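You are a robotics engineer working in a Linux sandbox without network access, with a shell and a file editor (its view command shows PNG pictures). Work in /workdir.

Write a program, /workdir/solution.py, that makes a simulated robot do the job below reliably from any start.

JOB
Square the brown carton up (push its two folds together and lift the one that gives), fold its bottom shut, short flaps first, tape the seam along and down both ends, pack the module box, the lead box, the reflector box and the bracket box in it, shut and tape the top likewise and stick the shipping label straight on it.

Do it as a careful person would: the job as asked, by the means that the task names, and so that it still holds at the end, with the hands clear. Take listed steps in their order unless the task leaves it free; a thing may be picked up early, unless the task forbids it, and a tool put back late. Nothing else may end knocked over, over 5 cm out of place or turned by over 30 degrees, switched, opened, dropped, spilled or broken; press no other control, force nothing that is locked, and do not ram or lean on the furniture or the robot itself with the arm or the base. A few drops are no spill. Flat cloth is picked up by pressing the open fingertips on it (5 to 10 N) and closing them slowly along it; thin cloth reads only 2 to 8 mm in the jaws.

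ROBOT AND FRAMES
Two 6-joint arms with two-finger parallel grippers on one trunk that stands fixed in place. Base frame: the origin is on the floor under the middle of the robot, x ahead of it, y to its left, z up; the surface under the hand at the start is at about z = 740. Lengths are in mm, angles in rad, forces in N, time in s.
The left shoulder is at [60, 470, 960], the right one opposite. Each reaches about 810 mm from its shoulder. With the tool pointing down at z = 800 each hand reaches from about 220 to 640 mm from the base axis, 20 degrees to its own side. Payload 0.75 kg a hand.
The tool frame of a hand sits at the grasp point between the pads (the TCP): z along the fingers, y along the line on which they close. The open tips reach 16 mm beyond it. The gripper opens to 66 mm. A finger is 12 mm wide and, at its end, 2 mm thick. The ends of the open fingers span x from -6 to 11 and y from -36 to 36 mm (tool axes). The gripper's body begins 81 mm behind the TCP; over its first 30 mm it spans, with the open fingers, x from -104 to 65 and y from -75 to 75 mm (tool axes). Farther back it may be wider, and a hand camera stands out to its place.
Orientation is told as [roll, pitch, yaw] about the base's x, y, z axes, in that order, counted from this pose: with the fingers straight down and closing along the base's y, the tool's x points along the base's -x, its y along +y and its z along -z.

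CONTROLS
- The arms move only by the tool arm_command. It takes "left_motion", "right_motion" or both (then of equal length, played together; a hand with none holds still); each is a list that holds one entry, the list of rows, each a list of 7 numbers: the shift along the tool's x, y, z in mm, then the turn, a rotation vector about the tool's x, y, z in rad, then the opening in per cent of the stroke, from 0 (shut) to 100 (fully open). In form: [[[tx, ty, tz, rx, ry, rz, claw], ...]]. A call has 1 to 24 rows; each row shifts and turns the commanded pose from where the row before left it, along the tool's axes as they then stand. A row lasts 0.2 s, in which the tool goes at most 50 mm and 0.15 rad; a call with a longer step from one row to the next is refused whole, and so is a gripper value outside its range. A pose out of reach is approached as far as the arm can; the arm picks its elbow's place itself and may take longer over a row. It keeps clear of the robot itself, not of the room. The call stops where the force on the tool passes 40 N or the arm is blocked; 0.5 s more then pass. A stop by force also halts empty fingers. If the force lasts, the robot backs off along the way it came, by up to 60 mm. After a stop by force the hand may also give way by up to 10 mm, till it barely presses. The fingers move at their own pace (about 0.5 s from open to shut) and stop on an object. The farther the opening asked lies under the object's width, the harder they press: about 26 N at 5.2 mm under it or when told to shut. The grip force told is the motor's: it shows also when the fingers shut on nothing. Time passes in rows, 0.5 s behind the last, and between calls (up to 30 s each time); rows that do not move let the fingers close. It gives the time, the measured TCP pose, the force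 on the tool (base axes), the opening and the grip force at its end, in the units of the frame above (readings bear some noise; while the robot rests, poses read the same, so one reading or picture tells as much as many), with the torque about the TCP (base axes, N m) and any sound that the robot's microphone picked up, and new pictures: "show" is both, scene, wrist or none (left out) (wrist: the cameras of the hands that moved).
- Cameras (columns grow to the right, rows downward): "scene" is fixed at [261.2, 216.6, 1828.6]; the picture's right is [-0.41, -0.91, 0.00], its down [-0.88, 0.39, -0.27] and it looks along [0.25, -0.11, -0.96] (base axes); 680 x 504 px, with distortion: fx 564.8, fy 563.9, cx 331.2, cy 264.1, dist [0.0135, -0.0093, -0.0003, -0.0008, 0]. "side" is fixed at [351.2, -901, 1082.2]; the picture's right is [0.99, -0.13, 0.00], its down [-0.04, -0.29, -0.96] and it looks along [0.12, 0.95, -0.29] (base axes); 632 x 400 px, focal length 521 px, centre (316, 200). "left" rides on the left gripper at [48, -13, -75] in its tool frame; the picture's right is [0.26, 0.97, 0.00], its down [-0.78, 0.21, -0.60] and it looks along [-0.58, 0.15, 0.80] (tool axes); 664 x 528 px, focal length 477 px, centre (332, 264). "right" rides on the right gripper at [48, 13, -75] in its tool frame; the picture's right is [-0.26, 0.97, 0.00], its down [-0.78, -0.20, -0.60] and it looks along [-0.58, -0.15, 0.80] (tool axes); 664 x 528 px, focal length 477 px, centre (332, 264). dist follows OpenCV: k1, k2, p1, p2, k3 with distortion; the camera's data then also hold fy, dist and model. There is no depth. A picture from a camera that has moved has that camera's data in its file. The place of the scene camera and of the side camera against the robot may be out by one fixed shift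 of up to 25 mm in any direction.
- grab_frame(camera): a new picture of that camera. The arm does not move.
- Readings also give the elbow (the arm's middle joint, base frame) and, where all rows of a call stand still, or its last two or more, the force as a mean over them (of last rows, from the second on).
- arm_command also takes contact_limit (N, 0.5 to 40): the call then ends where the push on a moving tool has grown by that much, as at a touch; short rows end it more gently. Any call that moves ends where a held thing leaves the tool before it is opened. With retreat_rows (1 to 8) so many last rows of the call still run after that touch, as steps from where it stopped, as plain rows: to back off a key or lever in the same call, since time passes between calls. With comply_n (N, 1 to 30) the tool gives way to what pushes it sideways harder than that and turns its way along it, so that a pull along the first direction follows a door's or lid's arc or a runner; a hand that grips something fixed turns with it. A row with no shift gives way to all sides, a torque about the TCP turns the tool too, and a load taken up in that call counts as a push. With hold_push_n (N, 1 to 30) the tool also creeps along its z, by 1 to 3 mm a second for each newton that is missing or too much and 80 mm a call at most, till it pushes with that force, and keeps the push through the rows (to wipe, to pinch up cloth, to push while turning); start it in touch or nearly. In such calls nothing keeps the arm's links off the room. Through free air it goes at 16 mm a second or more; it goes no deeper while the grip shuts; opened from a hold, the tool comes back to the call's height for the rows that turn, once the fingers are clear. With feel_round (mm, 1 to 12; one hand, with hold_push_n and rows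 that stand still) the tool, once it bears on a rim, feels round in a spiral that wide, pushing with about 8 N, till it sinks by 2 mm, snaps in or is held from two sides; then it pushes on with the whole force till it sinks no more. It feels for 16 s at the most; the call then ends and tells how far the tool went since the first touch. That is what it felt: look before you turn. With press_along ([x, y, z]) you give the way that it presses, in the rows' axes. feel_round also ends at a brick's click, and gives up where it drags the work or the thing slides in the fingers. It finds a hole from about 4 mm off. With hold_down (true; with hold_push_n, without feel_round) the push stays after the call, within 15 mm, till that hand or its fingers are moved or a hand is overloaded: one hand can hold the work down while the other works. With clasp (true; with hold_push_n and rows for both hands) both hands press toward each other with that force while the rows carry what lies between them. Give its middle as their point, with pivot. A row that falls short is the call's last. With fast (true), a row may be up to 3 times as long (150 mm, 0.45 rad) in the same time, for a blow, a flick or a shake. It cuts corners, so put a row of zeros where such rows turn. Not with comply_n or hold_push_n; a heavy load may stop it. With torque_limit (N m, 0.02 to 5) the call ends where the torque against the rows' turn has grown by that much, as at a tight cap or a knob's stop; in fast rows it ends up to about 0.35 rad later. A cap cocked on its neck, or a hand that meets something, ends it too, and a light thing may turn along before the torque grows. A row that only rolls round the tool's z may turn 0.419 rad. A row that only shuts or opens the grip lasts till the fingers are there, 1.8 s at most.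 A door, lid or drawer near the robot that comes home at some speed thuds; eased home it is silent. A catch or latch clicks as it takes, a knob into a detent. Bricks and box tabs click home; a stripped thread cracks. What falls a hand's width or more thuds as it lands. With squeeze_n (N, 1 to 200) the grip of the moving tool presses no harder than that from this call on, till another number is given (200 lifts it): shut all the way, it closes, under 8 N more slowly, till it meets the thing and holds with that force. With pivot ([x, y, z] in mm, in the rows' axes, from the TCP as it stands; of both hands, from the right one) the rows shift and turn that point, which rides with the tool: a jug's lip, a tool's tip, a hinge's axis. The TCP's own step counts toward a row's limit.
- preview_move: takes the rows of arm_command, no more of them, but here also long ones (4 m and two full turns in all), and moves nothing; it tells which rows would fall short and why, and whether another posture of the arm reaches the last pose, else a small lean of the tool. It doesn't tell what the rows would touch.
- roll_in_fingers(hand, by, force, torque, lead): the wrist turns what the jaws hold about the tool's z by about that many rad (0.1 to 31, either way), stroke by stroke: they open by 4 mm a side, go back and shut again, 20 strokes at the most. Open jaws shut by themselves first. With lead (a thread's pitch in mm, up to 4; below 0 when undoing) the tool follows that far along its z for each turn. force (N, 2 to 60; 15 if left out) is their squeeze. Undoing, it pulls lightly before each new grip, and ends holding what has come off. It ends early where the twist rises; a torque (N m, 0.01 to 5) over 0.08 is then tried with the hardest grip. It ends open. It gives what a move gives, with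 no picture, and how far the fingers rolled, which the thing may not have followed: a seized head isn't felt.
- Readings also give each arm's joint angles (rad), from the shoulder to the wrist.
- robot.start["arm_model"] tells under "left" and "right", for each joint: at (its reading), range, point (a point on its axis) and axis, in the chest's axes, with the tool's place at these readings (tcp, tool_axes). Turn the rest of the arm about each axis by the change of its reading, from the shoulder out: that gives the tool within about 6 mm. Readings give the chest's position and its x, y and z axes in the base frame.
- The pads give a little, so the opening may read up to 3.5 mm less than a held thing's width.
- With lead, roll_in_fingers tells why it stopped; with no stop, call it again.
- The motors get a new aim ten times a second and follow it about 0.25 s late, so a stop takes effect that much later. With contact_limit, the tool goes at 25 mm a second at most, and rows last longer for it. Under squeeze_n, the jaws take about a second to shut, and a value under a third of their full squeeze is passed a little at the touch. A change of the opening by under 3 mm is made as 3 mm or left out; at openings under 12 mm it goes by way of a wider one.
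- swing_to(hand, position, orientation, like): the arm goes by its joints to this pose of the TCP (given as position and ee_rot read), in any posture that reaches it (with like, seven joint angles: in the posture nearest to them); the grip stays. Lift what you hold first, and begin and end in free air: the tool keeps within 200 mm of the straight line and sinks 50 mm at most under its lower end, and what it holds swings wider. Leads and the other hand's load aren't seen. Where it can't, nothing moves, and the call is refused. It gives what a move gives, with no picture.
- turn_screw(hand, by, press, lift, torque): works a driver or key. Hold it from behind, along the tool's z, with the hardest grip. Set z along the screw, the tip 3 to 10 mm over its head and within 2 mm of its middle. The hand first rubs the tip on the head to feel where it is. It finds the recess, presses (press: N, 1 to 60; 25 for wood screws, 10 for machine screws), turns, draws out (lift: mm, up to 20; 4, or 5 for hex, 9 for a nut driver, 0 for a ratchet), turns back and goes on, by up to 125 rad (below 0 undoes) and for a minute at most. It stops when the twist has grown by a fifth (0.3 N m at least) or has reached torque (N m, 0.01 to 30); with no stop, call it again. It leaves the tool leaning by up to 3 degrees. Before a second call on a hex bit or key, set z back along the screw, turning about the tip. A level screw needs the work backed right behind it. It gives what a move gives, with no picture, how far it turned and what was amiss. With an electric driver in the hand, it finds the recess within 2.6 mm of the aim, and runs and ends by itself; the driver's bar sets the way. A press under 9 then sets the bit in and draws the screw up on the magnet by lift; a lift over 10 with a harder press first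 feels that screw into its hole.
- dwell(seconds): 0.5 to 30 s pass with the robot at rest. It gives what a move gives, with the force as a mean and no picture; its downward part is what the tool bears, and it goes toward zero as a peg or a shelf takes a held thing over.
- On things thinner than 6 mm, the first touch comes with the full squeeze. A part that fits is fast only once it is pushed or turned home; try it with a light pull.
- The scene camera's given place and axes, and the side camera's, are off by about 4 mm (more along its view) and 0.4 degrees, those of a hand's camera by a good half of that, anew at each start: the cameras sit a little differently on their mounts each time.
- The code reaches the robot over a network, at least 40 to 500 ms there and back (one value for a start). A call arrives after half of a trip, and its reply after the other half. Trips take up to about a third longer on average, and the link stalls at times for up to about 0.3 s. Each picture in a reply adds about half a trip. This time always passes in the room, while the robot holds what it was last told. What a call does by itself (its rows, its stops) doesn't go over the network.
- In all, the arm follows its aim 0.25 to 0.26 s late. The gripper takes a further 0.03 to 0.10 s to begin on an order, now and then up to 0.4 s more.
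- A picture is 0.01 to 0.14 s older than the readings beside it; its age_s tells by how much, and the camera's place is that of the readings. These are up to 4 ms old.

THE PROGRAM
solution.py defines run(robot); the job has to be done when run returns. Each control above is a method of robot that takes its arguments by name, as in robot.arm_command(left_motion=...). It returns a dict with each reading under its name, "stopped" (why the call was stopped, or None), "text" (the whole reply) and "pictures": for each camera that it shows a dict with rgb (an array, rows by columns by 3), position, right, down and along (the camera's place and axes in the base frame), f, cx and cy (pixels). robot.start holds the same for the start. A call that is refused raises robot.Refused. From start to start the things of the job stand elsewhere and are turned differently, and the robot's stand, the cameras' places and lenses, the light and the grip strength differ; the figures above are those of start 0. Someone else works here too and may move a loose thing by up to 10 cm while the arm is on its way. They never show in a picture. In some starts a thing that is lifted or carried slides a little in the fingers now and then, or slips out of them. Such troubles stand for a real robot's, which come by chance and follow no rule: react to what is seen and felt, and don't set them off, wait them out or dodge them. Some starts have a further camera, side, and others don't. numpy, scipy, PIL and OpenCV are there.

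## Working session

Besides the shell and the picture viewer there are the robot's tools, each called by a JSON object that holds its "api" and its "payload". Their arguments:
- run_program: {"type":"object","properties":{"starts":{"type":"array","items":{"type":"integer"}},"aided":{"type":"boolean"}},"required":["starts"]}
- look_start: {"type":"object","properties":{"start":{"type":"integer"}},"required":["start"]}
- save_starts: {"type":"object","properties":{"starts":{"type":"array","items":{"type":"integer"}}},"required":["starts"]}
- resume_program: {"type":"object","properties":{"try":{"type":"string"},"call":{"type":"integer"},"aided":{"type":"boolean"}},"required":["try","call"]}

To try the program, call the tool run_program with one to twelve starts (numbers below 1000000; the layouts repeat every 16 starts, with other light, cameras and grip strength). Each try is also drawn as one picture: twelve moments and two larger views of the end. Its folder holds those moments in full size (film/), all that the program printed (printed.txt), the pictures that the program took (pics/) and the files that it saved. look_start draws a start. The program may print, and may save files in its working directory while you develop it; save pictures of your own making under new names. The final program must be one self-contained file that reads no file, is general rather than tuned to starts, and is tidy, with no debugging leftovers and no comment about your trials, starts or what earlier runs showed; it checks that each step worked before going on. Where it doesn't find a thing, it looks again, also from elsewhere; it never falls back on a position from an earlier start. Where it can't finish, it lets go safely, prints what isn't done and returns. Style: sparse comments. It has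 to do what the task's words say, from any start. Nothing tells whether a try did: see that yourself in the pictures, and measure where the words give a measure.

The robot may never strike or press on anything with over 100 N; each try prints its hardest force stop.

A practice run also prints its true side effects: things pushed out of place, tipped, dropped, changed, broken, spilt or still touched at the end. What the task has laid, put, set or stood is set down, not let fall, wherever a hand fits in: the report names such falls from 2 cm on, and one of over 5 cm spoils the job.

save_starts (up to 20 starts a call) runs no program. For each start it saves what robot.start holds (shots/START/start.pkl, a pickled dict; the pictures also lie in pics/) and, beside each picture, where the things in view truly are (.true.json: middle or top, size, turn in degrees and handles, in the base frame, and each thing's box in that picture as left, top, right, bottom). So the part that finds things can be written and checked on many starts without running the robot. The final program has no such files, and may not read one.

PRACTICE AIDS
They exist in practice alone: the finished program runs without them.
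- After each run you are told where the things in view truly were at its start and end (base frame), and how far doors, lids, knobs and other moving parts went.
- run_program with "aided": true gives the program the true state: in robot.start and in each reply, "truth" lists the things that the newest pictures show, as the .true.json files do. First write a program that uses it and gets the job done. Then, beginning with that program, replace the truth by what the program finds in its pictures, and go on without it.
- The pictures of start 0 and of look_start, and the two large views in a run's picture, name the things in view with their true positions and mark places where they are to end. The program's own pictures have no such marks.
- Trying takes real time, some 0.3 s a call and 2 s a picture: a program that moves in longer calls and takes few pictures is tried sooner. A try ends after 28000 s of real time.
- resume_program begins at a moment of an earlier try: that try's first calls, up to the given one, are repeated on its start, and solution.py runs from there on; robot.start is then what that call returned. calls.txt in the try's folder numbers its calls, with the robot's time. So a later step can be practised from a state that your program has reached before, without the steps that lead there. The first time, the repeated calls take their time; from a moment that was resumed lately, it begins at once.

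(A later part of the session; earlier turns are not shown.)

```bash
cd /workdir && cat src/h_tape.py src/k_run.py src/dev.py; cat tmp/drop.py; cat tmp/lib.py
```

```text
# ---------------------------------------------------------------- taping

END = LENGTH / 2 + CARD_THICK
TAPING_AZIMUTHS = (-28, -36, -20, -44)


def stretch(*keys):
    """Rows from key to key; each key ends with the number of rows that lead to it."""
    return [keys[0][:-1]] + [row for a, b in zip(keys, keys[1:]) for row in np.linspace(a[:-1], b[:-1], b[-1] + 1)[1:]]


# The roller's track: along the seam, over the carton's top, the gun's pitch, the shares of the hand's lead and of its push
# on an end wall, and the push down.
TO_FAR_END = stretch((END + 36, 30, 100, 0, 0, 0, 0), (END + 30, -48, 128, 0, 0, 0, 7), (END + 14, -48, 130, 0, 0, 0, 3))
UP_THE_END = stretch((END + 12, -48, 130, 1, 1, 0, 0), (END + 12, -9, 130, 1, 1, 0, 7))
OFF_THE_END = stretch((END + 12, -9, 130, 1, 1, 0, 0), (END + 12, -9, 130, 0.2, 0.55, 0, 5), (END + 15, -2, 128, 0, 0, 0, 3),
                      (END + 14, 42, 103, 0, 0, 0, 7))
ONTO_THE_TOP = stretch((END + 8, 42, 100, 0, 0, 0, 0), (END - 16, 38, 84, 0, 0, 0, 6), (END - 16, 18, 81, 0, 0, 0, 5),
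                       (END - 16, 13, 81, 0, 0, 9, 4))
FIRST_HALF = stretch((END - 22, 11, 83, 0, 0, 10, 0), (END - 40, 11, 88, 0, 0, 10, 3), (0, 11, 88, 0, 0, 10, 12))
SECOND_HALF = stretch((-5, 11, 88, 0, 0, 10, 0), (-END + 20, 11, 86, 0, 0, 10, 14), (-END + 3, 11, 86, 0, 0, 9, 6),
                      (-END + 3, 20, 86, 0, 0, 0, 3), (-END - 12, 24, 60, 0, 0, 0, 6), (-END - 24, 12, 30, 0, 0, 0, 7),
                      (-END - 22, -13, 20, 0, 0, 0, 4), (-END - 14, -13, 20, 0, 0, 0, 2))
DOWN_THE_END = stretch((-END - 12, -13, 20, -1, -1, 0, 0), (-END - 12, -46, 32, -1, -1, 0, 6))
CUT = stretch((-END - 12, -46, 32, -1, -1, 0, 0), (-END - 12, -46, 32, -0.2, -0.55, 0, 5), (-END - 20, -42, 37, 0, 0, 0, 3),
              (-END - 26, -5, 55, 0, 0, 0, 6), (-END - 45, 30, 76, 0, 0, 0, 6), (-END - 85, 50, 85, 0, 0, 0, 5))
# How far the fingers stand open when the handle is levered round in them by so many degrees.
PRY_ANGLES = np.arange(0.0, 40)
PRY_WIDTHS = 21.8 / np.cos(rad(PRY_ANGLES)) + 12 * np.tan(rad(PRY_ANGLES))


def gun_axes(azimuth, pitch):
    return rot_z(rad(azimuth)) @ rot_x(np.pi / 2) @ rot_z(-rad(pitch))


def gun_at(carton, s, z, pitch, lead=0.0):
    """The gun's pose with its roller at s along the seam and z over the shut flaps, turned on about the grip by the lead."""
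    grip = GUN_HOLD[:3, 3]
    return carton.top() @ pose((s, 0, z), gun_axes(0, pitch)) @ pose(grip - ROLLER, rot_z(-rad(lead))) @ pose(-grip)


def track_of(carton, hold):
    steps = (TO_FAR_END + UP_THE_END + OFF_THE_END + FIRST_HALF + SECOND_HALF + DOWN_THE_END + CUT)[::4] + CUT[-1:]
    return [gun_at(carton, *step[:3], 22 * step[3]) @ hold for step in steps]


def outreach(arm, poses):
    """How far out from the shoulder the wrist gets; far out, the shoulder cannot lift the gun."""
    return max(np.linalg.norm((apply(T, (0, 0, -HAND)) - arm.shoulder)[:2]) for T in poses)


def plan_track(job, carton, hold, spare=0.0):
    arm, poses = job.rig.right, track_of(carton, hold)
    points = np.vstack([BODY, apply(inv(hold), GUN_POINTS)])
    cost, _, posture = rate(arm, [(0, poses, None)], points, job.solids("tape gun") + [PLATE], 25, bend=-1)
    reach = outreach(arm, poses)
    check(reach < 535 - spare, "the seam is too far for the tape gun")
    return cost + max(0.0, reach - 490) / 20, posture


def raising(lying, azimuth, slide):
    """The gun's way from lying to hanging nose down. While it is flat, the table bears its nose, which slides back."""
    nose = ROLLER - GUN_LEVEL * EZ
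    first = lying @ pose(nose)
    last, way = pose(first[:3, 3] - slide * lying[:3, 0], gun_axes(azimuth, 70)), []
    for t in np.linspace(0, 1, 33):
        T = blend(first, last, t) @ pose(-nose)
        lift = TABLE - apply(T, GUN_POINTS)[:, 2].min() - 2 + 500 * max(0, t - 0.8)
        way.append(shifted(T, lift * EZ))
    return way


def plan_gun(job, carton, spare=0.0):
    """The right hand's way with the gun. It takes the handle aslant, so that the wrist need not flip afterwards."""
    options, lying, grip = [], job.places["tape gun"], GUN_HOLD[:3, 3]
    for slant, turn, slide in product((11, 15), (-20, 0, -40, 20), (70, 130, 190)):
        first = lying @ pose(grip + EZ, rot_x(rad(slant))) @ pose(-grip)
        way = [T @ GUN_HOLD for T in [first] + raising(first, np.degrees(heading(lying)) + turn, slide)]
        cost = (slant - 11) / 8 + abs(turn + 20) / 60 + slide / 400 + max(0.0, outreach(job.rig.right, way[8:]) - 440) / 40
        options.append((cost, reaching(way[0])[:2] + way[1::4], way))
    points = np.vstack([BODY, finger_points(GUN_OPENING), apply(inv(GUN_HOLD), GUN_POINTS)])
    return rate(job.rig.right, options, points, job.solids("tape gun") + [carton.bulk(spare)], 20, bend=-1)


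def straddle(carton, R, fold, out=0.0):
    """Open fingertips on both long flaps, one on each side of the seam, and their opening."""
    _, y, z = apply(inv(carton.place) @ carton.flap(0, fold), (-CARD_THICK / 2, 0, 56))
    return carton.place @ tip_at((-75, 0, z + out + 6 * abs(R[2, 0])), R), 2 * y


def plan_straddle(job, carton):
    axes = [(abs(tilt - 35) / 20 + roll / 900, stance(0, tilt, roll)) for tilt in (35, 25, 45) for roll in (0, 180)]
    options = [(cost, [straddle(carton, R, *key)[0] for key in ((50, 45), (90, 0))], R) for cost, R in axes]
    return rate(job.rig.left, options, OPEN_HAND, job.solids())


def plan_steady(job, carton):
    """The left fingertips on the flap beside the seam, out of the gun's way."""
    options = []
    for azimuth in (-90, -75, -60):
        for s in (0, -30):
            poses = [carton.place @ touch(vec(s, 58, carton.level + CARD_THICK / 2), EZ, stance(azimuth, 40, 180), out)
                     for out in (50, 0)]
            options.append(((90 + azimuth) / 60 - s / 100, poses, poses[1]))
    return rate(job.rig.left, options, SHUT_HAND, job.solids())


def taping_cost(job, carton, spare=1.0):
    """How hard it is to tape the carton at this place; with spare, it may also end up a little off it."""
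    shut = carton.facing_away().but(short=90.0, long=50.0)
    check(abs(azimuth_of(shut.place[:3, 0]) + 32) < 23 - 5 * spare, "the seam lies askew for the tape gun")
    cost = plan_track(job, shut, GUN_HOLD, 8 * spare)[0] + plan_straddle(job, shut)[0] + plan_steady(job, shut)[0]
    plan_gun(job, shut, 9 * spare)
    return cost


def take_gun(job):
    arm, lying = job.rig.right, job.places["tape gun"]
    _, way, posture = plan_gun(job, job.carton)
    pinch_gun(job, way[0], posture)
    hold = inv(pose((4.5, -2, 1.5), rot_y(rad(1.5)))) @ GUN_HOLD
    job.take_up(arm, "tape gun", hold)
    job.way_back[arm] = [lying] + [T @ inv(hold) for T in way[1:]], GUN_OPENING
    job.rig.play({arm: way[1:]})
    job.check_grip(arm)


def sight_roller(job, loose_end=True):
    """Sees with the left camera where the roller hangs, and corrects the hold for the gun's twist."""
    rig, arm = job.rig, job.rig.right
    rig.settle(arm, within=3)
    job.check_grip(arm)
    hold, view = job.held[arm][1], rig.look(rig.left)
    gun = arm.place() @ inv(hold)
    facing = pose(apply(gun, ROLLER), np.column_stack([EZ, gun[:3, 2], np.cross(EZ, gun[:3, 2])]))
    leeway = 40.0 * loose_end
    tape = view.flatten(facing, np.arange(-22 - leeway, 11 + leeway), np.arange(-106.0, 107), np.float32(view.tinted(12, 48, 0.5)))
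    shape = np.full((33, 73), -0.4, np.float32)
    shape[:10], shape[10:, 12:-12] = -1.2 * loose_end, 1
    score = cv2.matchTemplate(tape, shape, cv2.TM_CCORR) / (shape > 0).sum()
    up, aside = np.unravel_index(score.argmax(), score.shape) - vec(leeway, 70)
    twist = pose(GUN_HOLD[:3, 3], rot_y(-aside / (ROLLER - GUN_HOLD[:3, 3])[0])) @ pose(-GUN_HOLD[:3, 3])
    if score.max() > 0.55:
        job.take_up(arm, "tape gun", inv(twist) @ hold)
    check(score.max() > 0.55 and abs(up) < 18 and apart(job.held[arm][1], GUN_HOLD)[1] < rad(12), "the gun has slid in the fingers")


def roll_along(job, steps, lead=0.0, push=0.0, rise=0.0, shift=0.0):
    arm, carton = job.rig.right, job.carton
    hold = job.held[arm][1]
    job.rig.play({arm: [gun_at(carton, s + shift, z + rise * abs(share), pitch, lead * share) @ hold for s, z, pitch, share, *_ in steps]},
                 loads={arm: [[(carton.place[:3, :3] @ (push * share, 0, down), apply(inv(hold), ROLLER))]
                              for *_, share, down in steps]})


def pry_of(arm):
    return np.interp(arm.width, PRY_WIDTHS, PRY_ANGLES)


def roller_at(job, way=0):
    """Where the roller is over the carton's top; way tells which way round the handle may be levered."""
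    arm, grip = job.rig.right, GUN_HOLD[:3, 3]
    gun = arm.place() @ inv(job.held[arm][1]) @ pose(grip, rot_z(rad(way * pry_of(arm))))
    return apply(inv(job.carton.top()) @ gun, ROLLER - grip)


def press_wall(job, step, within, harder=0, lead=0.0, push=0.0, rise=0.0):
    """Presses the roller on an end wall at the step's height. That levers the fingers open, which gauges the push;
    the hand turns on by the same angle, its lead. Gives the lead, the push and the rise that it takes."""
    arm, last, firm = job.rig.right, -np.inf, False
    enough = np.interp(arm.squeeze, (21, 33), (13, 5)) + harder
    for _ in range(14):
        pried, (s, _, z) = pry_of(arm), roller_at(job, step[3])
        check(abs(s) > END - 4, "the roller has not met the end of the carton")
        firm, low = firm or pried > enough or push > 13 + harder / 2, step[1] - z
        if firm and abs(low) < within:
            break
        if not firm:
            if pried < last + 2.5 and (push or abs(low) < 6):
                push += 1.5 + 1.5 * (not push)
            rise, lead, last = rise - 1.6 * (pried + 1 - lead), pried + 1, pried
        rise = np.clip(rise + 0.6 * low, -30, 30)
        roll_along(job, [step], lead, push, rise)
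    return lead, push, rise


def lift_off(rig, arm):
    arm.load = []
    rig.move(arm, arm.goal() @ pose((0, 0, -15)), step=5)
    rig.move(arm, arm.goal() @ pose((0, 0, -40)))


def press_flaps(job):
    """Holds both long flaps down with the left fingertips."""
    rig, arm, carton = job.rig, job.rig.left, job.carton
    _, R, posture = plan_straddle(job, carton)
    job.go(arm, posture, STROKE)
    job.glance()
    steps = [(50, out) for out in (32, 20, 10, 0)] + [(fold, 0) for fold in (*range(53, 91, 3), 90, 90)]
    poses, openings = zip(*(straddle(carton, R, *step) for step in steps))
    rig.play({arm: poses}, {arm: openings}, {arm: [[(np.interp(fold, [53, 90], [0, 14]) * EZ, TIP)] for fold, _ in steps]})
    arm.load = [(14 * EZ, TIP)]
    check(abs(arm.miss()[2]) < 7, "the long flaps do not lie down")
    job.carton = carton.but(long=90.0)


def start_strip(job):
    """Rolls the tape up the far end, where it is heard to come off the roll. Tells how far out that end was felt."""
    rig, arm = job.rig, job.rig.right
    job.go(arm, plan_track(job, job.carton, job.held[arm][1])[1])
    for harder in (0, 4, 8):
        sight_roller(job)
        rig.heard = ""
        roll_along(job, TO_FAR_END)
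        pressing = press_wall(job, UP_THE_END[0], 12, harder)
        roll_along(job, UP_THE_END, *pressing)
        pressing = press_wall(job, UP_THE_END[-1], 4, harder, *pressing)
        stuck, out = "rip" in rig.heard, roller_at(job, 1)[0] - UP_THE_END[-1][0]
        rig.heard = ""
        roll_along(job, OFF_THE_END[:None if stuck else 8], *pressing)
        if stuck:
            return out
        rig.move(arm, *(gun_at(job.carton, *step[:3]) @ job.held[arm][1] for step in TO_FAR_END[7::-7]), step=15)
    raise Failed("the tape does not take on the carton")


def land_roller(job, out):
    """Sets the roller on the top just behind the edge, and corrects the hold for the gun's creep along its handle."""
    arm = job.rig.right
    sight_roller(job, loose_end=False)
    for farther in (0, 8):
        roll_along(job, ONTO_THE_TOP, shift=min(out, 0) - farther)
        z = roller_at(job)[2]
        if z > -2 and pry_of(arm) < 8:
            return job.take_up(arm, "tape gun", pose((11 - z, 0, 0)) @ job.held[arm][1])
        roll_along(job, OFF_THE_END[8:])
    raise Failed("the roller has not got on to the carton")


def finish_strip(job):
    """Rolls the tape down the near end, again and harder if it is not heard to take, and cuts it.
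    Tells whether it has stayed in one piece."""
    rig, whole = job.rig, True
    for harder in (0, 4, 8):
        whole, rig.heard = whole and "snap" not in rig.heard, ""
        pressing = press_wall(job, DOWN_THE_END[0], 7, harder)
        whole = whole and "snap" not in rig.heard
        roll_along(job, DOWN_THE_END, *pressing)
        pressing = press_wall(job, DOWN_THE_END[-1], 8, harder, *pressing)
        if "rip" in rig.heard or harder == 8:
            break
        roll_along(job, CUT[:8] + stretch((*CUT[8], 0), (*SECOND_HALF[-3], 5), (*SECOND_HALF[-1], 2)), *pressing)
    roll_along(job, CUT, *pressing)
    return whole


def steady_carton(job):
    """Shifts the left hand from the seam to the flap beside it."""
    rig, arm = job.rig, job.rig.left
    lift_off(rig, arm)
    _, steady, posture = plan_steady(job, job.carton)
    job.go(arm, posture, 0)
    rig.move(arm, shifted(steady, 8 * EZ), step=12)
    rig.move(arm, steady, step=3)
    arm.load = [(14 * EZ, TIP)]
    rig.play({arm: [steady] * 2})


def withdraw_gun(job):
    """Takes the gun back over the carton, leaning it so that the wrist keeps off its dead point."""
    arm, (s, _, z) = job.rig.right, roller_at(job)
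    out = np.copysign(max(abs(s), (END + 50) * (z < 0)), s)
    job.rig.move(arm, *(job.carton.top() @ pose((s, 0, z), rot_x(rad(tilt)) @ gun_axes(0, 85)) @ pose(-ROLLER) @ job.held[arm][1]
                        for s, z, tilt in ((out, z + 5, 0), (out, 75, 12), (END, 75, 12))), step=18)


def lay_tape(job):
    """One strip up the far end, along the seam and down the near end. Tells whether it has stayed in one piece."""
    rig = job.rig
    left, right = rig.arms
    press_flaps(job)
    try:
        land_roller(job, start_strip(job))
        roll_along(job, FIRST_HALF)
        steady_carton(job)
        roll_along(job, SECOND_HALF)
        return finish_strip(job)
    finally:
        if right in job.held:
            withdraw_gun(job)
        lift_off(rig, left)
        job.carton.long = 50.0


def tape_on(view, frame, lengths):
    """For each length along the frame's x, whether tape lies there: it is more saturated than the card or, in glare, redder."""
    found, (red, green, blue) = [], view.rgb.transpose(2, 0, 1)
    for image, times in (((red - blue) / (red + 1), 1.16), ((red - green) / np.maximum(red - blue, 1), 1.08)):
        strip, beside = (np.median(view.flatten(frame, lengths, ys, image), axis=1)
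                         for ys in (np.arange(-9.0, 10, 2), np.r_[-58:-43:2.0, 44:59:2.0]))
        found.append(strip > times * np.median(beside))
    return np.any(found, axis=0)


def seam_taped(job):
    """The share of the upper seam that has tape on it."""
    return tape_on(job.rig.look(), job.carton.top(), np.arange(-102.0, 103, 3)).mean()


def tape_holds(job):
    """Looks at the seam and at both ends."""
    rig, top = job.rig, job.carton.facing_away().top()
    if seam_taped(job) < 0.9:
        return False
    for arm, end in ((rig.left, top @ pose(R=rot_z(np.pi))), (rig.right, top)):
        down = end @ pose((END, 0, 0), rot_y(np.pi / 2))
        inward = azimuth_of(-end[:3, 0])
        directions = [(inward - turn, tilt) for turn in (40, 20, 55, 0, -25) for tilt in (55, 42, 68)]
        if tape_on(job.peek(arm, apply(down, (30, 0, 0)), directions, 230), down, np.arange(8.0, 33, 2)).mean() < 0.9:
            return False
    return True


def apply_tape(job):
    recover_gun(job)
    if job.carton.long < 41:
        fold_long_flaps(job)
        job.survey(free=("long",))
    try:
        taping_cost(job, job.carton, 0)
    except Failed:
        arrange(job, lambda carton: taping_cost(job, carton), TAPING_AZIMUTHS)
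    job.carton = job.carton.facing_away()
    take_gun(job)
    job.strip_laid = lay_tape(job)
    job.put_back(job.rig.right)


def tape_seam(job):
    if not job.strip_laid:
        apply_tape(job)
    elif job.gun_dropped:
        with suppress(Failed):
            recover_gun(job)
    survey_seam(job)
    holds, job.strip_laid = job.strip_laid and tape_holds(job), False
    check(holds, "the tape does not run along the seam and down both ends")
    job.carton.long = 90.0


# ---------------------------------------------------------------- the whole job

def back_off(job):
    """Takes each hand away from what it may be touching."""
    rig = job.rig
    for arm in rig.arms:
        if arm in job.held and job.held[arm][0] != "label" and arm.width < 12:
            job.lose(arm)
        arm.load = arm.load[:1] * (arm in job.held)
        here, solids = arm.place(), job.solids() + [job.carton.bulk()] if job.board is not None else []
        if room([here], np.vstack([OPEN_HAND, arm.carried]), solids + [TOP]) < 25:
            for back, up in ((45, 45), (45, 10), (20, 40), (15, 0)):
                try:
                    rig.move(arm, here @ pose((0, 0, -back / 3)), shifted(here @ pose((0, 0, -back)), up * EZ), step=8)
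                    break
                except (Failed, rig.robot.Refused):
                    continue


def attempt(job, step, *arguments, tries=4):
    for left in range(tries, 0, -1):
        try:
            for arm in [arm for arm, (name, _) in job.held.items() if name != "label"]:
                job.put_back(arm)
            return step(job, *arguments)
        except Exception as trouble:
            print(f"{step.__name__.replace('_', ' ')}: {trouble}")
            back_off(job)
            if left == 1:
                raise


def stand_back(job):
    """Leaves both hands empty and clear."""
    for arm in job.rig.arms:
        try:
            if arm in job.held:
                job.put_back(arm)
            if job.board is not None:
                job.park(arm)
        except Exception as trouble:
            print(f"standing back: {trouble}")


STEPS = [("finding the things", [(calibrate,), (take_stock,)]),
         ("squaring the carton", [(open_flat,), (stand_up,), (make_square,)]),
         ("shutting the bottom", [(fold_short_flaps,), (fold_long_flaps,)]),
         ("taping the bottom", [(tape_seam,)]),
         ("packing", [(turn_over,), (spread_flaps,), (pack, "module box"), (shove_module,),
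                      (pack, "lead box"), (pack, "reflector box"), (pack, "bracket box")]),
         ("shutting the top", [(fold_short_flaps,), (fold_long_flaps,)]),
         ("taping the top", [(tape_seam,)]),
         ("labelling", [(stick_label,)]),
         ("putting the tape gun back", [(return_gun,)])]


def run(robot):
    job = Job(Rig(robot))
    for n, (_, steps) in enumerate(STEPS):
        try:
            for step in steps:
                attempt(job, *step)
        except Exception:
            print("Not done:", ", ".join(name for name, _ in STEPS[n:]))
            break
    stand_back(job)


# ---- development harness
import os, pickle, time, json, traceback
np.set_printoptions(precision=1, suppress=True, linewidth=200)
class Counted:
    def __init__(self, robot):
        self._r = robot; self.n = 0; self.start = robot.start; self.Refused = robot.Refused; self.last = robot.start; self.truth = {}
    def __getattr__(self, name):
        f = getattr(self._r, name)
        def g(**k):
            try: r = f(**k)
            except self.Refused as e:
                print(f'   #{self.n} {name} REFUSED', str(e)[:140]); raise
            self.n += 1
            if 'time' in r: self.last = r
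            extra = [l for l in r.get('text', '').split('\n') if l and not l.startswith(('time', 'left_', 'right_', 'chest', 'picture')) and 'joints allow' not in l and 'stops so far' not in l]
            if r.get('stopped'): extra.append('STOPPED ' + str(r['stopped']))
            if extra and name != 'grab_frame': print(f'   #{self.n} {name}:', ' | '.join(extra)[:200])
            if r.get('pictures'):
                self.truth = {t['name'].replace('brown carton ', ''): t for t in r.get('truth', [])}
            return r
        return g
class _P(pickle.Pickler):
    def persistent_id(self, o):
        if isinstance(o, type) and globals().get(o.__name__) is o and o.__module__ == Counted.__module__: return 'cls:' + o.__name__
        if isinstance(o, Counted): return 'robot'
def checkpoint(job, name):
    robot = job.rig.robot
    _P(open(f'ck_{name}.pkl', 'wb')).dump((robot.n, job))
    print(f'== ck_{name}: call {robot.n} t {robot.last["time"]:.0f} cpu {time.process_time():.0f}')
def restore(robot, path):
    class U(pickle.Unpickler):
        def persistent_load(self, k): return robot if k == 'robot' else globals()[k[4:]]
    n, job = U(open('/workdir/runs/' + path, 'rb')).load()
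    if robot is not None: robot.n = n
    if isinstance(job, Job):
        for k, v in vars(Job(job.rig)).items(): vars(job).setdefault(k, v)
    return job
def keep(name, obj): _P(open(name + '.pkl', 'wb')).dump((0, obj))
def report(arm, tag=''):
    r = RIG.robot.last; P = arm.place(); G = arm.goal()
    print(f'{tag} [{RIG.robot.n}] {arm.name} at', P[:3, 3], 'err', P[:3, 3] - G[:3, 3], 'F', r[arm.name + '_contact_force'], 'w', arm.width)
def snap(*cams):
    tr = {}
    for c in cams or ('scene', 'side'):
        try: RIG.call('grab_frame', camera=c); tr.update(RIG.robot.truth)
        except RIG.robot.Refused: pass
    RIG.robot.truth = tr
def true_carton(T=None):
    T = T or RIG.robot.truth
    th = [t['now'] if 'back' not in k else 180 - t['now'] for k, t in T.items() if k.endswith('wall')]
    a = rad(th[0]) if th else np.pi / 2
    c, s = np.cos(a), np.sin(a)
    walls = dict(front=vec(0, 75 * c, -75 * s - 1.7), back=vec(0, -75 * c, 75 * s + 1.7), left=vec(0, 110 + 1.7 * s, 1.7 * c), right=vec(0, -110 - 1.7 * s, -1.7 * c))
    P, Q = [], []
    for k, t in T.items():
        w = k.split()
        if k == 'brown carton': P.append(walls['front']); Q.append(t['centre'])
        elif w[-1] == 'wall': P.append(walls[w[0]]); Q.append(t['centre'])
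        elif w[-1] == 'flap': P.append(walls[w[0]] + EX * (50.5 if w[0] in ('front', 'back') else 46.5) * (1 if w[1] == 'top' else -1)); Q.append(t['pivot'])
    if len(P) < 3: return None, None
    P, Q = np.array(P), np.array(Q)
    R = Rotation.align_vectors(Q - Q.mean(0), P - P.mean(0))[0].as_matrix()
    return pose(Q.mean(0) - R @ P.mean(0), R), np.degrees(a)
def truth_line():
    T = RIG.robot.truth
    if not T: return ''
    C, th = true_carton()
    fl = ' '.join(f"{''.join(w[0] for w in k.split()[:2])}={t['now']:.0f}" for k, t in sorted(T.items()) if k.endswith('flap') and abs(t['now']) > 2)
    if C is None: return ' | true ' + fl + str([(t['centre'], t['yaw'], t['tilt']) for k, t in T.items() if k == 'brown carton'])
    return f" | true {C[:3, 3].round()} az {wrap(azimuth_of(C[:3, 1]), 180):.0f} axis {(100 * C[:3, 0]).round().astype(int)} th {th:.0f} " + fl
def state(tag='', cams=('scene', 'side')):
    if cams: snap(*cams)
    print(f'{tag} [{RIG.robot.n}]' + truth_line())
def _told(c):
    return f"{c.place[:2, 3].round()} az {np.degrees(heading(c.place)):.0f} {'lying' if c.lying else round(c.level)} th {c.angle:.0f} short {c.short:.0f} long {c.long:.0f}"
_survey, _glance = Job.survey, Job.glance
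def survey(job, *a, **k):
    before = dict(job.places)
    _survey(job, *a, **k)
    moved = [f'{n} {flat_values(T) * (1, 1, 57.3)}' for n, T in job.places.items() if n not in before or apart(before[n], T)[0] > 8]
    print(f'  survey [{job.rig.robot.n}]', _told(job.carton) + truth_line(), *moved)
def glance(job):
    _glance(job); print(f'  glance [{job.rig.robot.n}]' + truth_line())
Job.survey, Job.glance = survey, glance
_back_off = back_off
def back_off(job):
    r = job.rig.robot.last
    print('    misses', *(f"{a.name} {a.miss()} F {r.get(a.name + '_contact_force')} w {a.width}" for a in job.rig.arms))
    _back_off(job)
FLAT_STEPS = [step for _, steps in STEPS for step in steps]
def quiet_run(robot, **k):
    import builtins, io
    global print
    log = open('log.txt', 'w'); short = []
    def print(*a):
        line = ' '.join(str(x) for x in a); log.write(line + '\n'); log.flush()
        if not line.startswith((' ', '==')) or 'STOPPED' in line or 'thud' in line: short.append(line[:170])
    dev_run(robot, **k)
    builtins.print('\n'.join(short[:4] + short[4:][-5:]))
def dev_run(robot, resume=None, until=99, tries=2, then=None):
    global RIG
    robot = Counted(robot)
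    job = restore(robot, resume) if resume else Job(Rig(robot))
    RIG = job.rig
    first = int(resume.split('ck_')[1][:2]) + 1 if resume else 0
    try:
        for k, step in list(enumerate(FLAT_STEPS))[first:until + 1]:
            attempt(job, *step, tries=tries)
            checkpoint(job, f'{k:02d}_{step[0].__name__}')
        if then: then(job)
        if until >= len(FLAT_STEPS): stand_back(job)
    except Exception as e:
        print('GAVE UP', repr(e), [f'{f.name}:{f.lineno}' for f in traceback.extract_tb(e.__traceback__)][2:])
        checkpoint(job, 'failed'); state('end')
    return job
_withdraw_gun = withdraw_gun
def withdraw_gun(job):
    _withdraw_gun(job); snap('scene', 'left'); t = job.rig.robot.truth.get('red tape gun'); arm = job.rig.right
    if t: print('   gun centre in nominal gun frame', apply(GUN_HOLD @ inv(arm.place()), t['centre']), 'w', arm.width, 'tilt', t.get('tilt'))
def run(robot):
    seed = int(abs(robot.start['pictures']['scene']['position'][0]) * 1000) % 9973
    def then(job):
        rig = job.rig; rng = np.random.default_rng(seed); when = rng.choice([1, 2, 4, 6, 8, 9, 11, 25, 28, 31, 34, 37, 45, 50, 52]); count = [0]; _call = Rig.call
        def call(rig, name, **k):
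            if rig.right in job.held and name in ('swing_to', 'arm_command') and count[0] is not None:
                count[0] += 1
                names = [f.name for f in traceback.extract_stack()]
                if count[0] >= when or 'put_back' in names:
                    count[0] = None; print('DROP at', when, [n for n in names if n not in ('call', 'play', 'move')][-4:], 'TCP', rig.right.place()[:3, 3])
                    _call(rig, 'arm_command', right_motion=[[[0, 0, 0, 0, 0, 0, 60]] * 6]); _call(rig, 'arm_command', right_motion=[[[0, 0, 0, 0, 0, 0, 0]] * 3])
                    raise Failed('the held thing left the tool')
            return _call(rig, name, **k)
        Rig.call = call
        try: attempt(job, tape_seam, tries=1)
        except Failed: pass
        try: job.park()
        except Failed as e: print('park', e)
        snap(); print('GUN', [(t['centre'], t['yaw'], t['tilt']) for k, t in rig.robot.truth.items() if 'gun' in k]); checkpoint(job, '06_dropped')
        try: recover_gun(job); survey_seam(job, wanted=['tape gun']); print('RECOVERED', flat_values(job.places['tape gun']) * (1, 1, 57.3), job.places['tape gun'][2, 2], 'home', flat_values(job.gun_home) * (1, 1, 57.3))
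        except Failed as e: print('NOT RECOVERED', e, [f'{f.name}:{f.lineno}' for f in traceback.extract_tb(e.__traceback__)][1:])
        snap()
    quiet_run(robot, tries=3, until=6, then=then)
import glob
for _f in sorted(glob.glob('/workdir/src/[a-z]_*.py')) + ['/workdir/src/dev.py']: exec(compile(open(_f).read(), _f, 'exec'))
def bgr(a): return np.clip(a, 0, 255).astype(np.uint8)[..., ::-1].copy()
def show(ims, cols, sc=1):
    ims=[cv2.resize(i,None,fx=sc,fy=sc,interpolation=cv2.INTER_AREA) for i in ims]
    H=max(i.shape[0] for i in ims); W=max(i.shape[1] for i in ims)
    ims=[cv2.copyMakeBorder(i,0,H-i.shape[0],0,W-i.shape[1],0) for i in ims]
    while len(ims)%cols: ims.append(np.zeros_like(ims[0]))
    cv2.imwrite('/workdir/tmp/m.png',np.vstack([np.hstack(ims[i:i+cols]) for i in range(0,len(ims),cols)]))
def load_view(job, path, opening=None):
    """A stored picture as Rig.look would give it."""
    from PIL import Image
    path = path if path.startswith('/') else '/workdir/runs/' + path
    pic = json.load(open(path[:-4] + '.json')); pic['rgb'] = np.asarray(Image.open(path).convert('RGB'))
    name = path[:-4].split('_')[-1]; arm = dict(left=job.rig.left, right=job.rig.right).get(name)
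    old = Rig.call; Rig.call = lambda *a, **k: dict(pictures={name: pic})
    try: v = job.rig.look(arm)
    finally: Rig.call = old
    if opening is not None: v.opening = opening
    return v
def overlay(view, solids, mask=None, hidden=None, colour=(0, 255, 0)):
    im = bgr(view.rgb)
    if hidden is not None: im[hidden] = im[hidden] // 2 + (60, 0, 0)
    if mask is not None: cv2.drawContours(im, cv2.findContours(np.uint8(mask), cv2.RETR_LIST, cv2.CHAIN_APPROX_NONE)[0], -1, (0, 0, 255), 1)
    cv2.drawContours(im, cv2.findContours(np.uint8(view.shade(solids)), cv2.RETR_LIST, cv2.CHAIN_APPROX_NONE)[0], -1, colour, 1)
    return im
def pictures_of(run):
    """(call number, path, camera) of every picture that a try took."""
    calls = [int(l.split()[0]) for l in open(f'/workdir/runs/{run}/calls.txt') if 'grab_frame' in l and l[0].isdigit()]
    pics = sorted((p for p in glob.glob(f'/workdir/runs/{run}/pics/*.png') if not os.path.basename(p).startswith('000')), key=lambda p: int(os.path.basename(p).split('_')[0]))
    return [(n, p, p[:-4].split('_')[-1]) for n, p in zip(calls, pics)], len(calls) - len(pics)
def ck_call(path):
    class U(pickle.Unpickler):
        def persistent_load(self, k): return None if k == 'robot' else globals()[k[4:]]
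    return U(open('/workdir/runs/' + path, 'rb')).load()[0]
```

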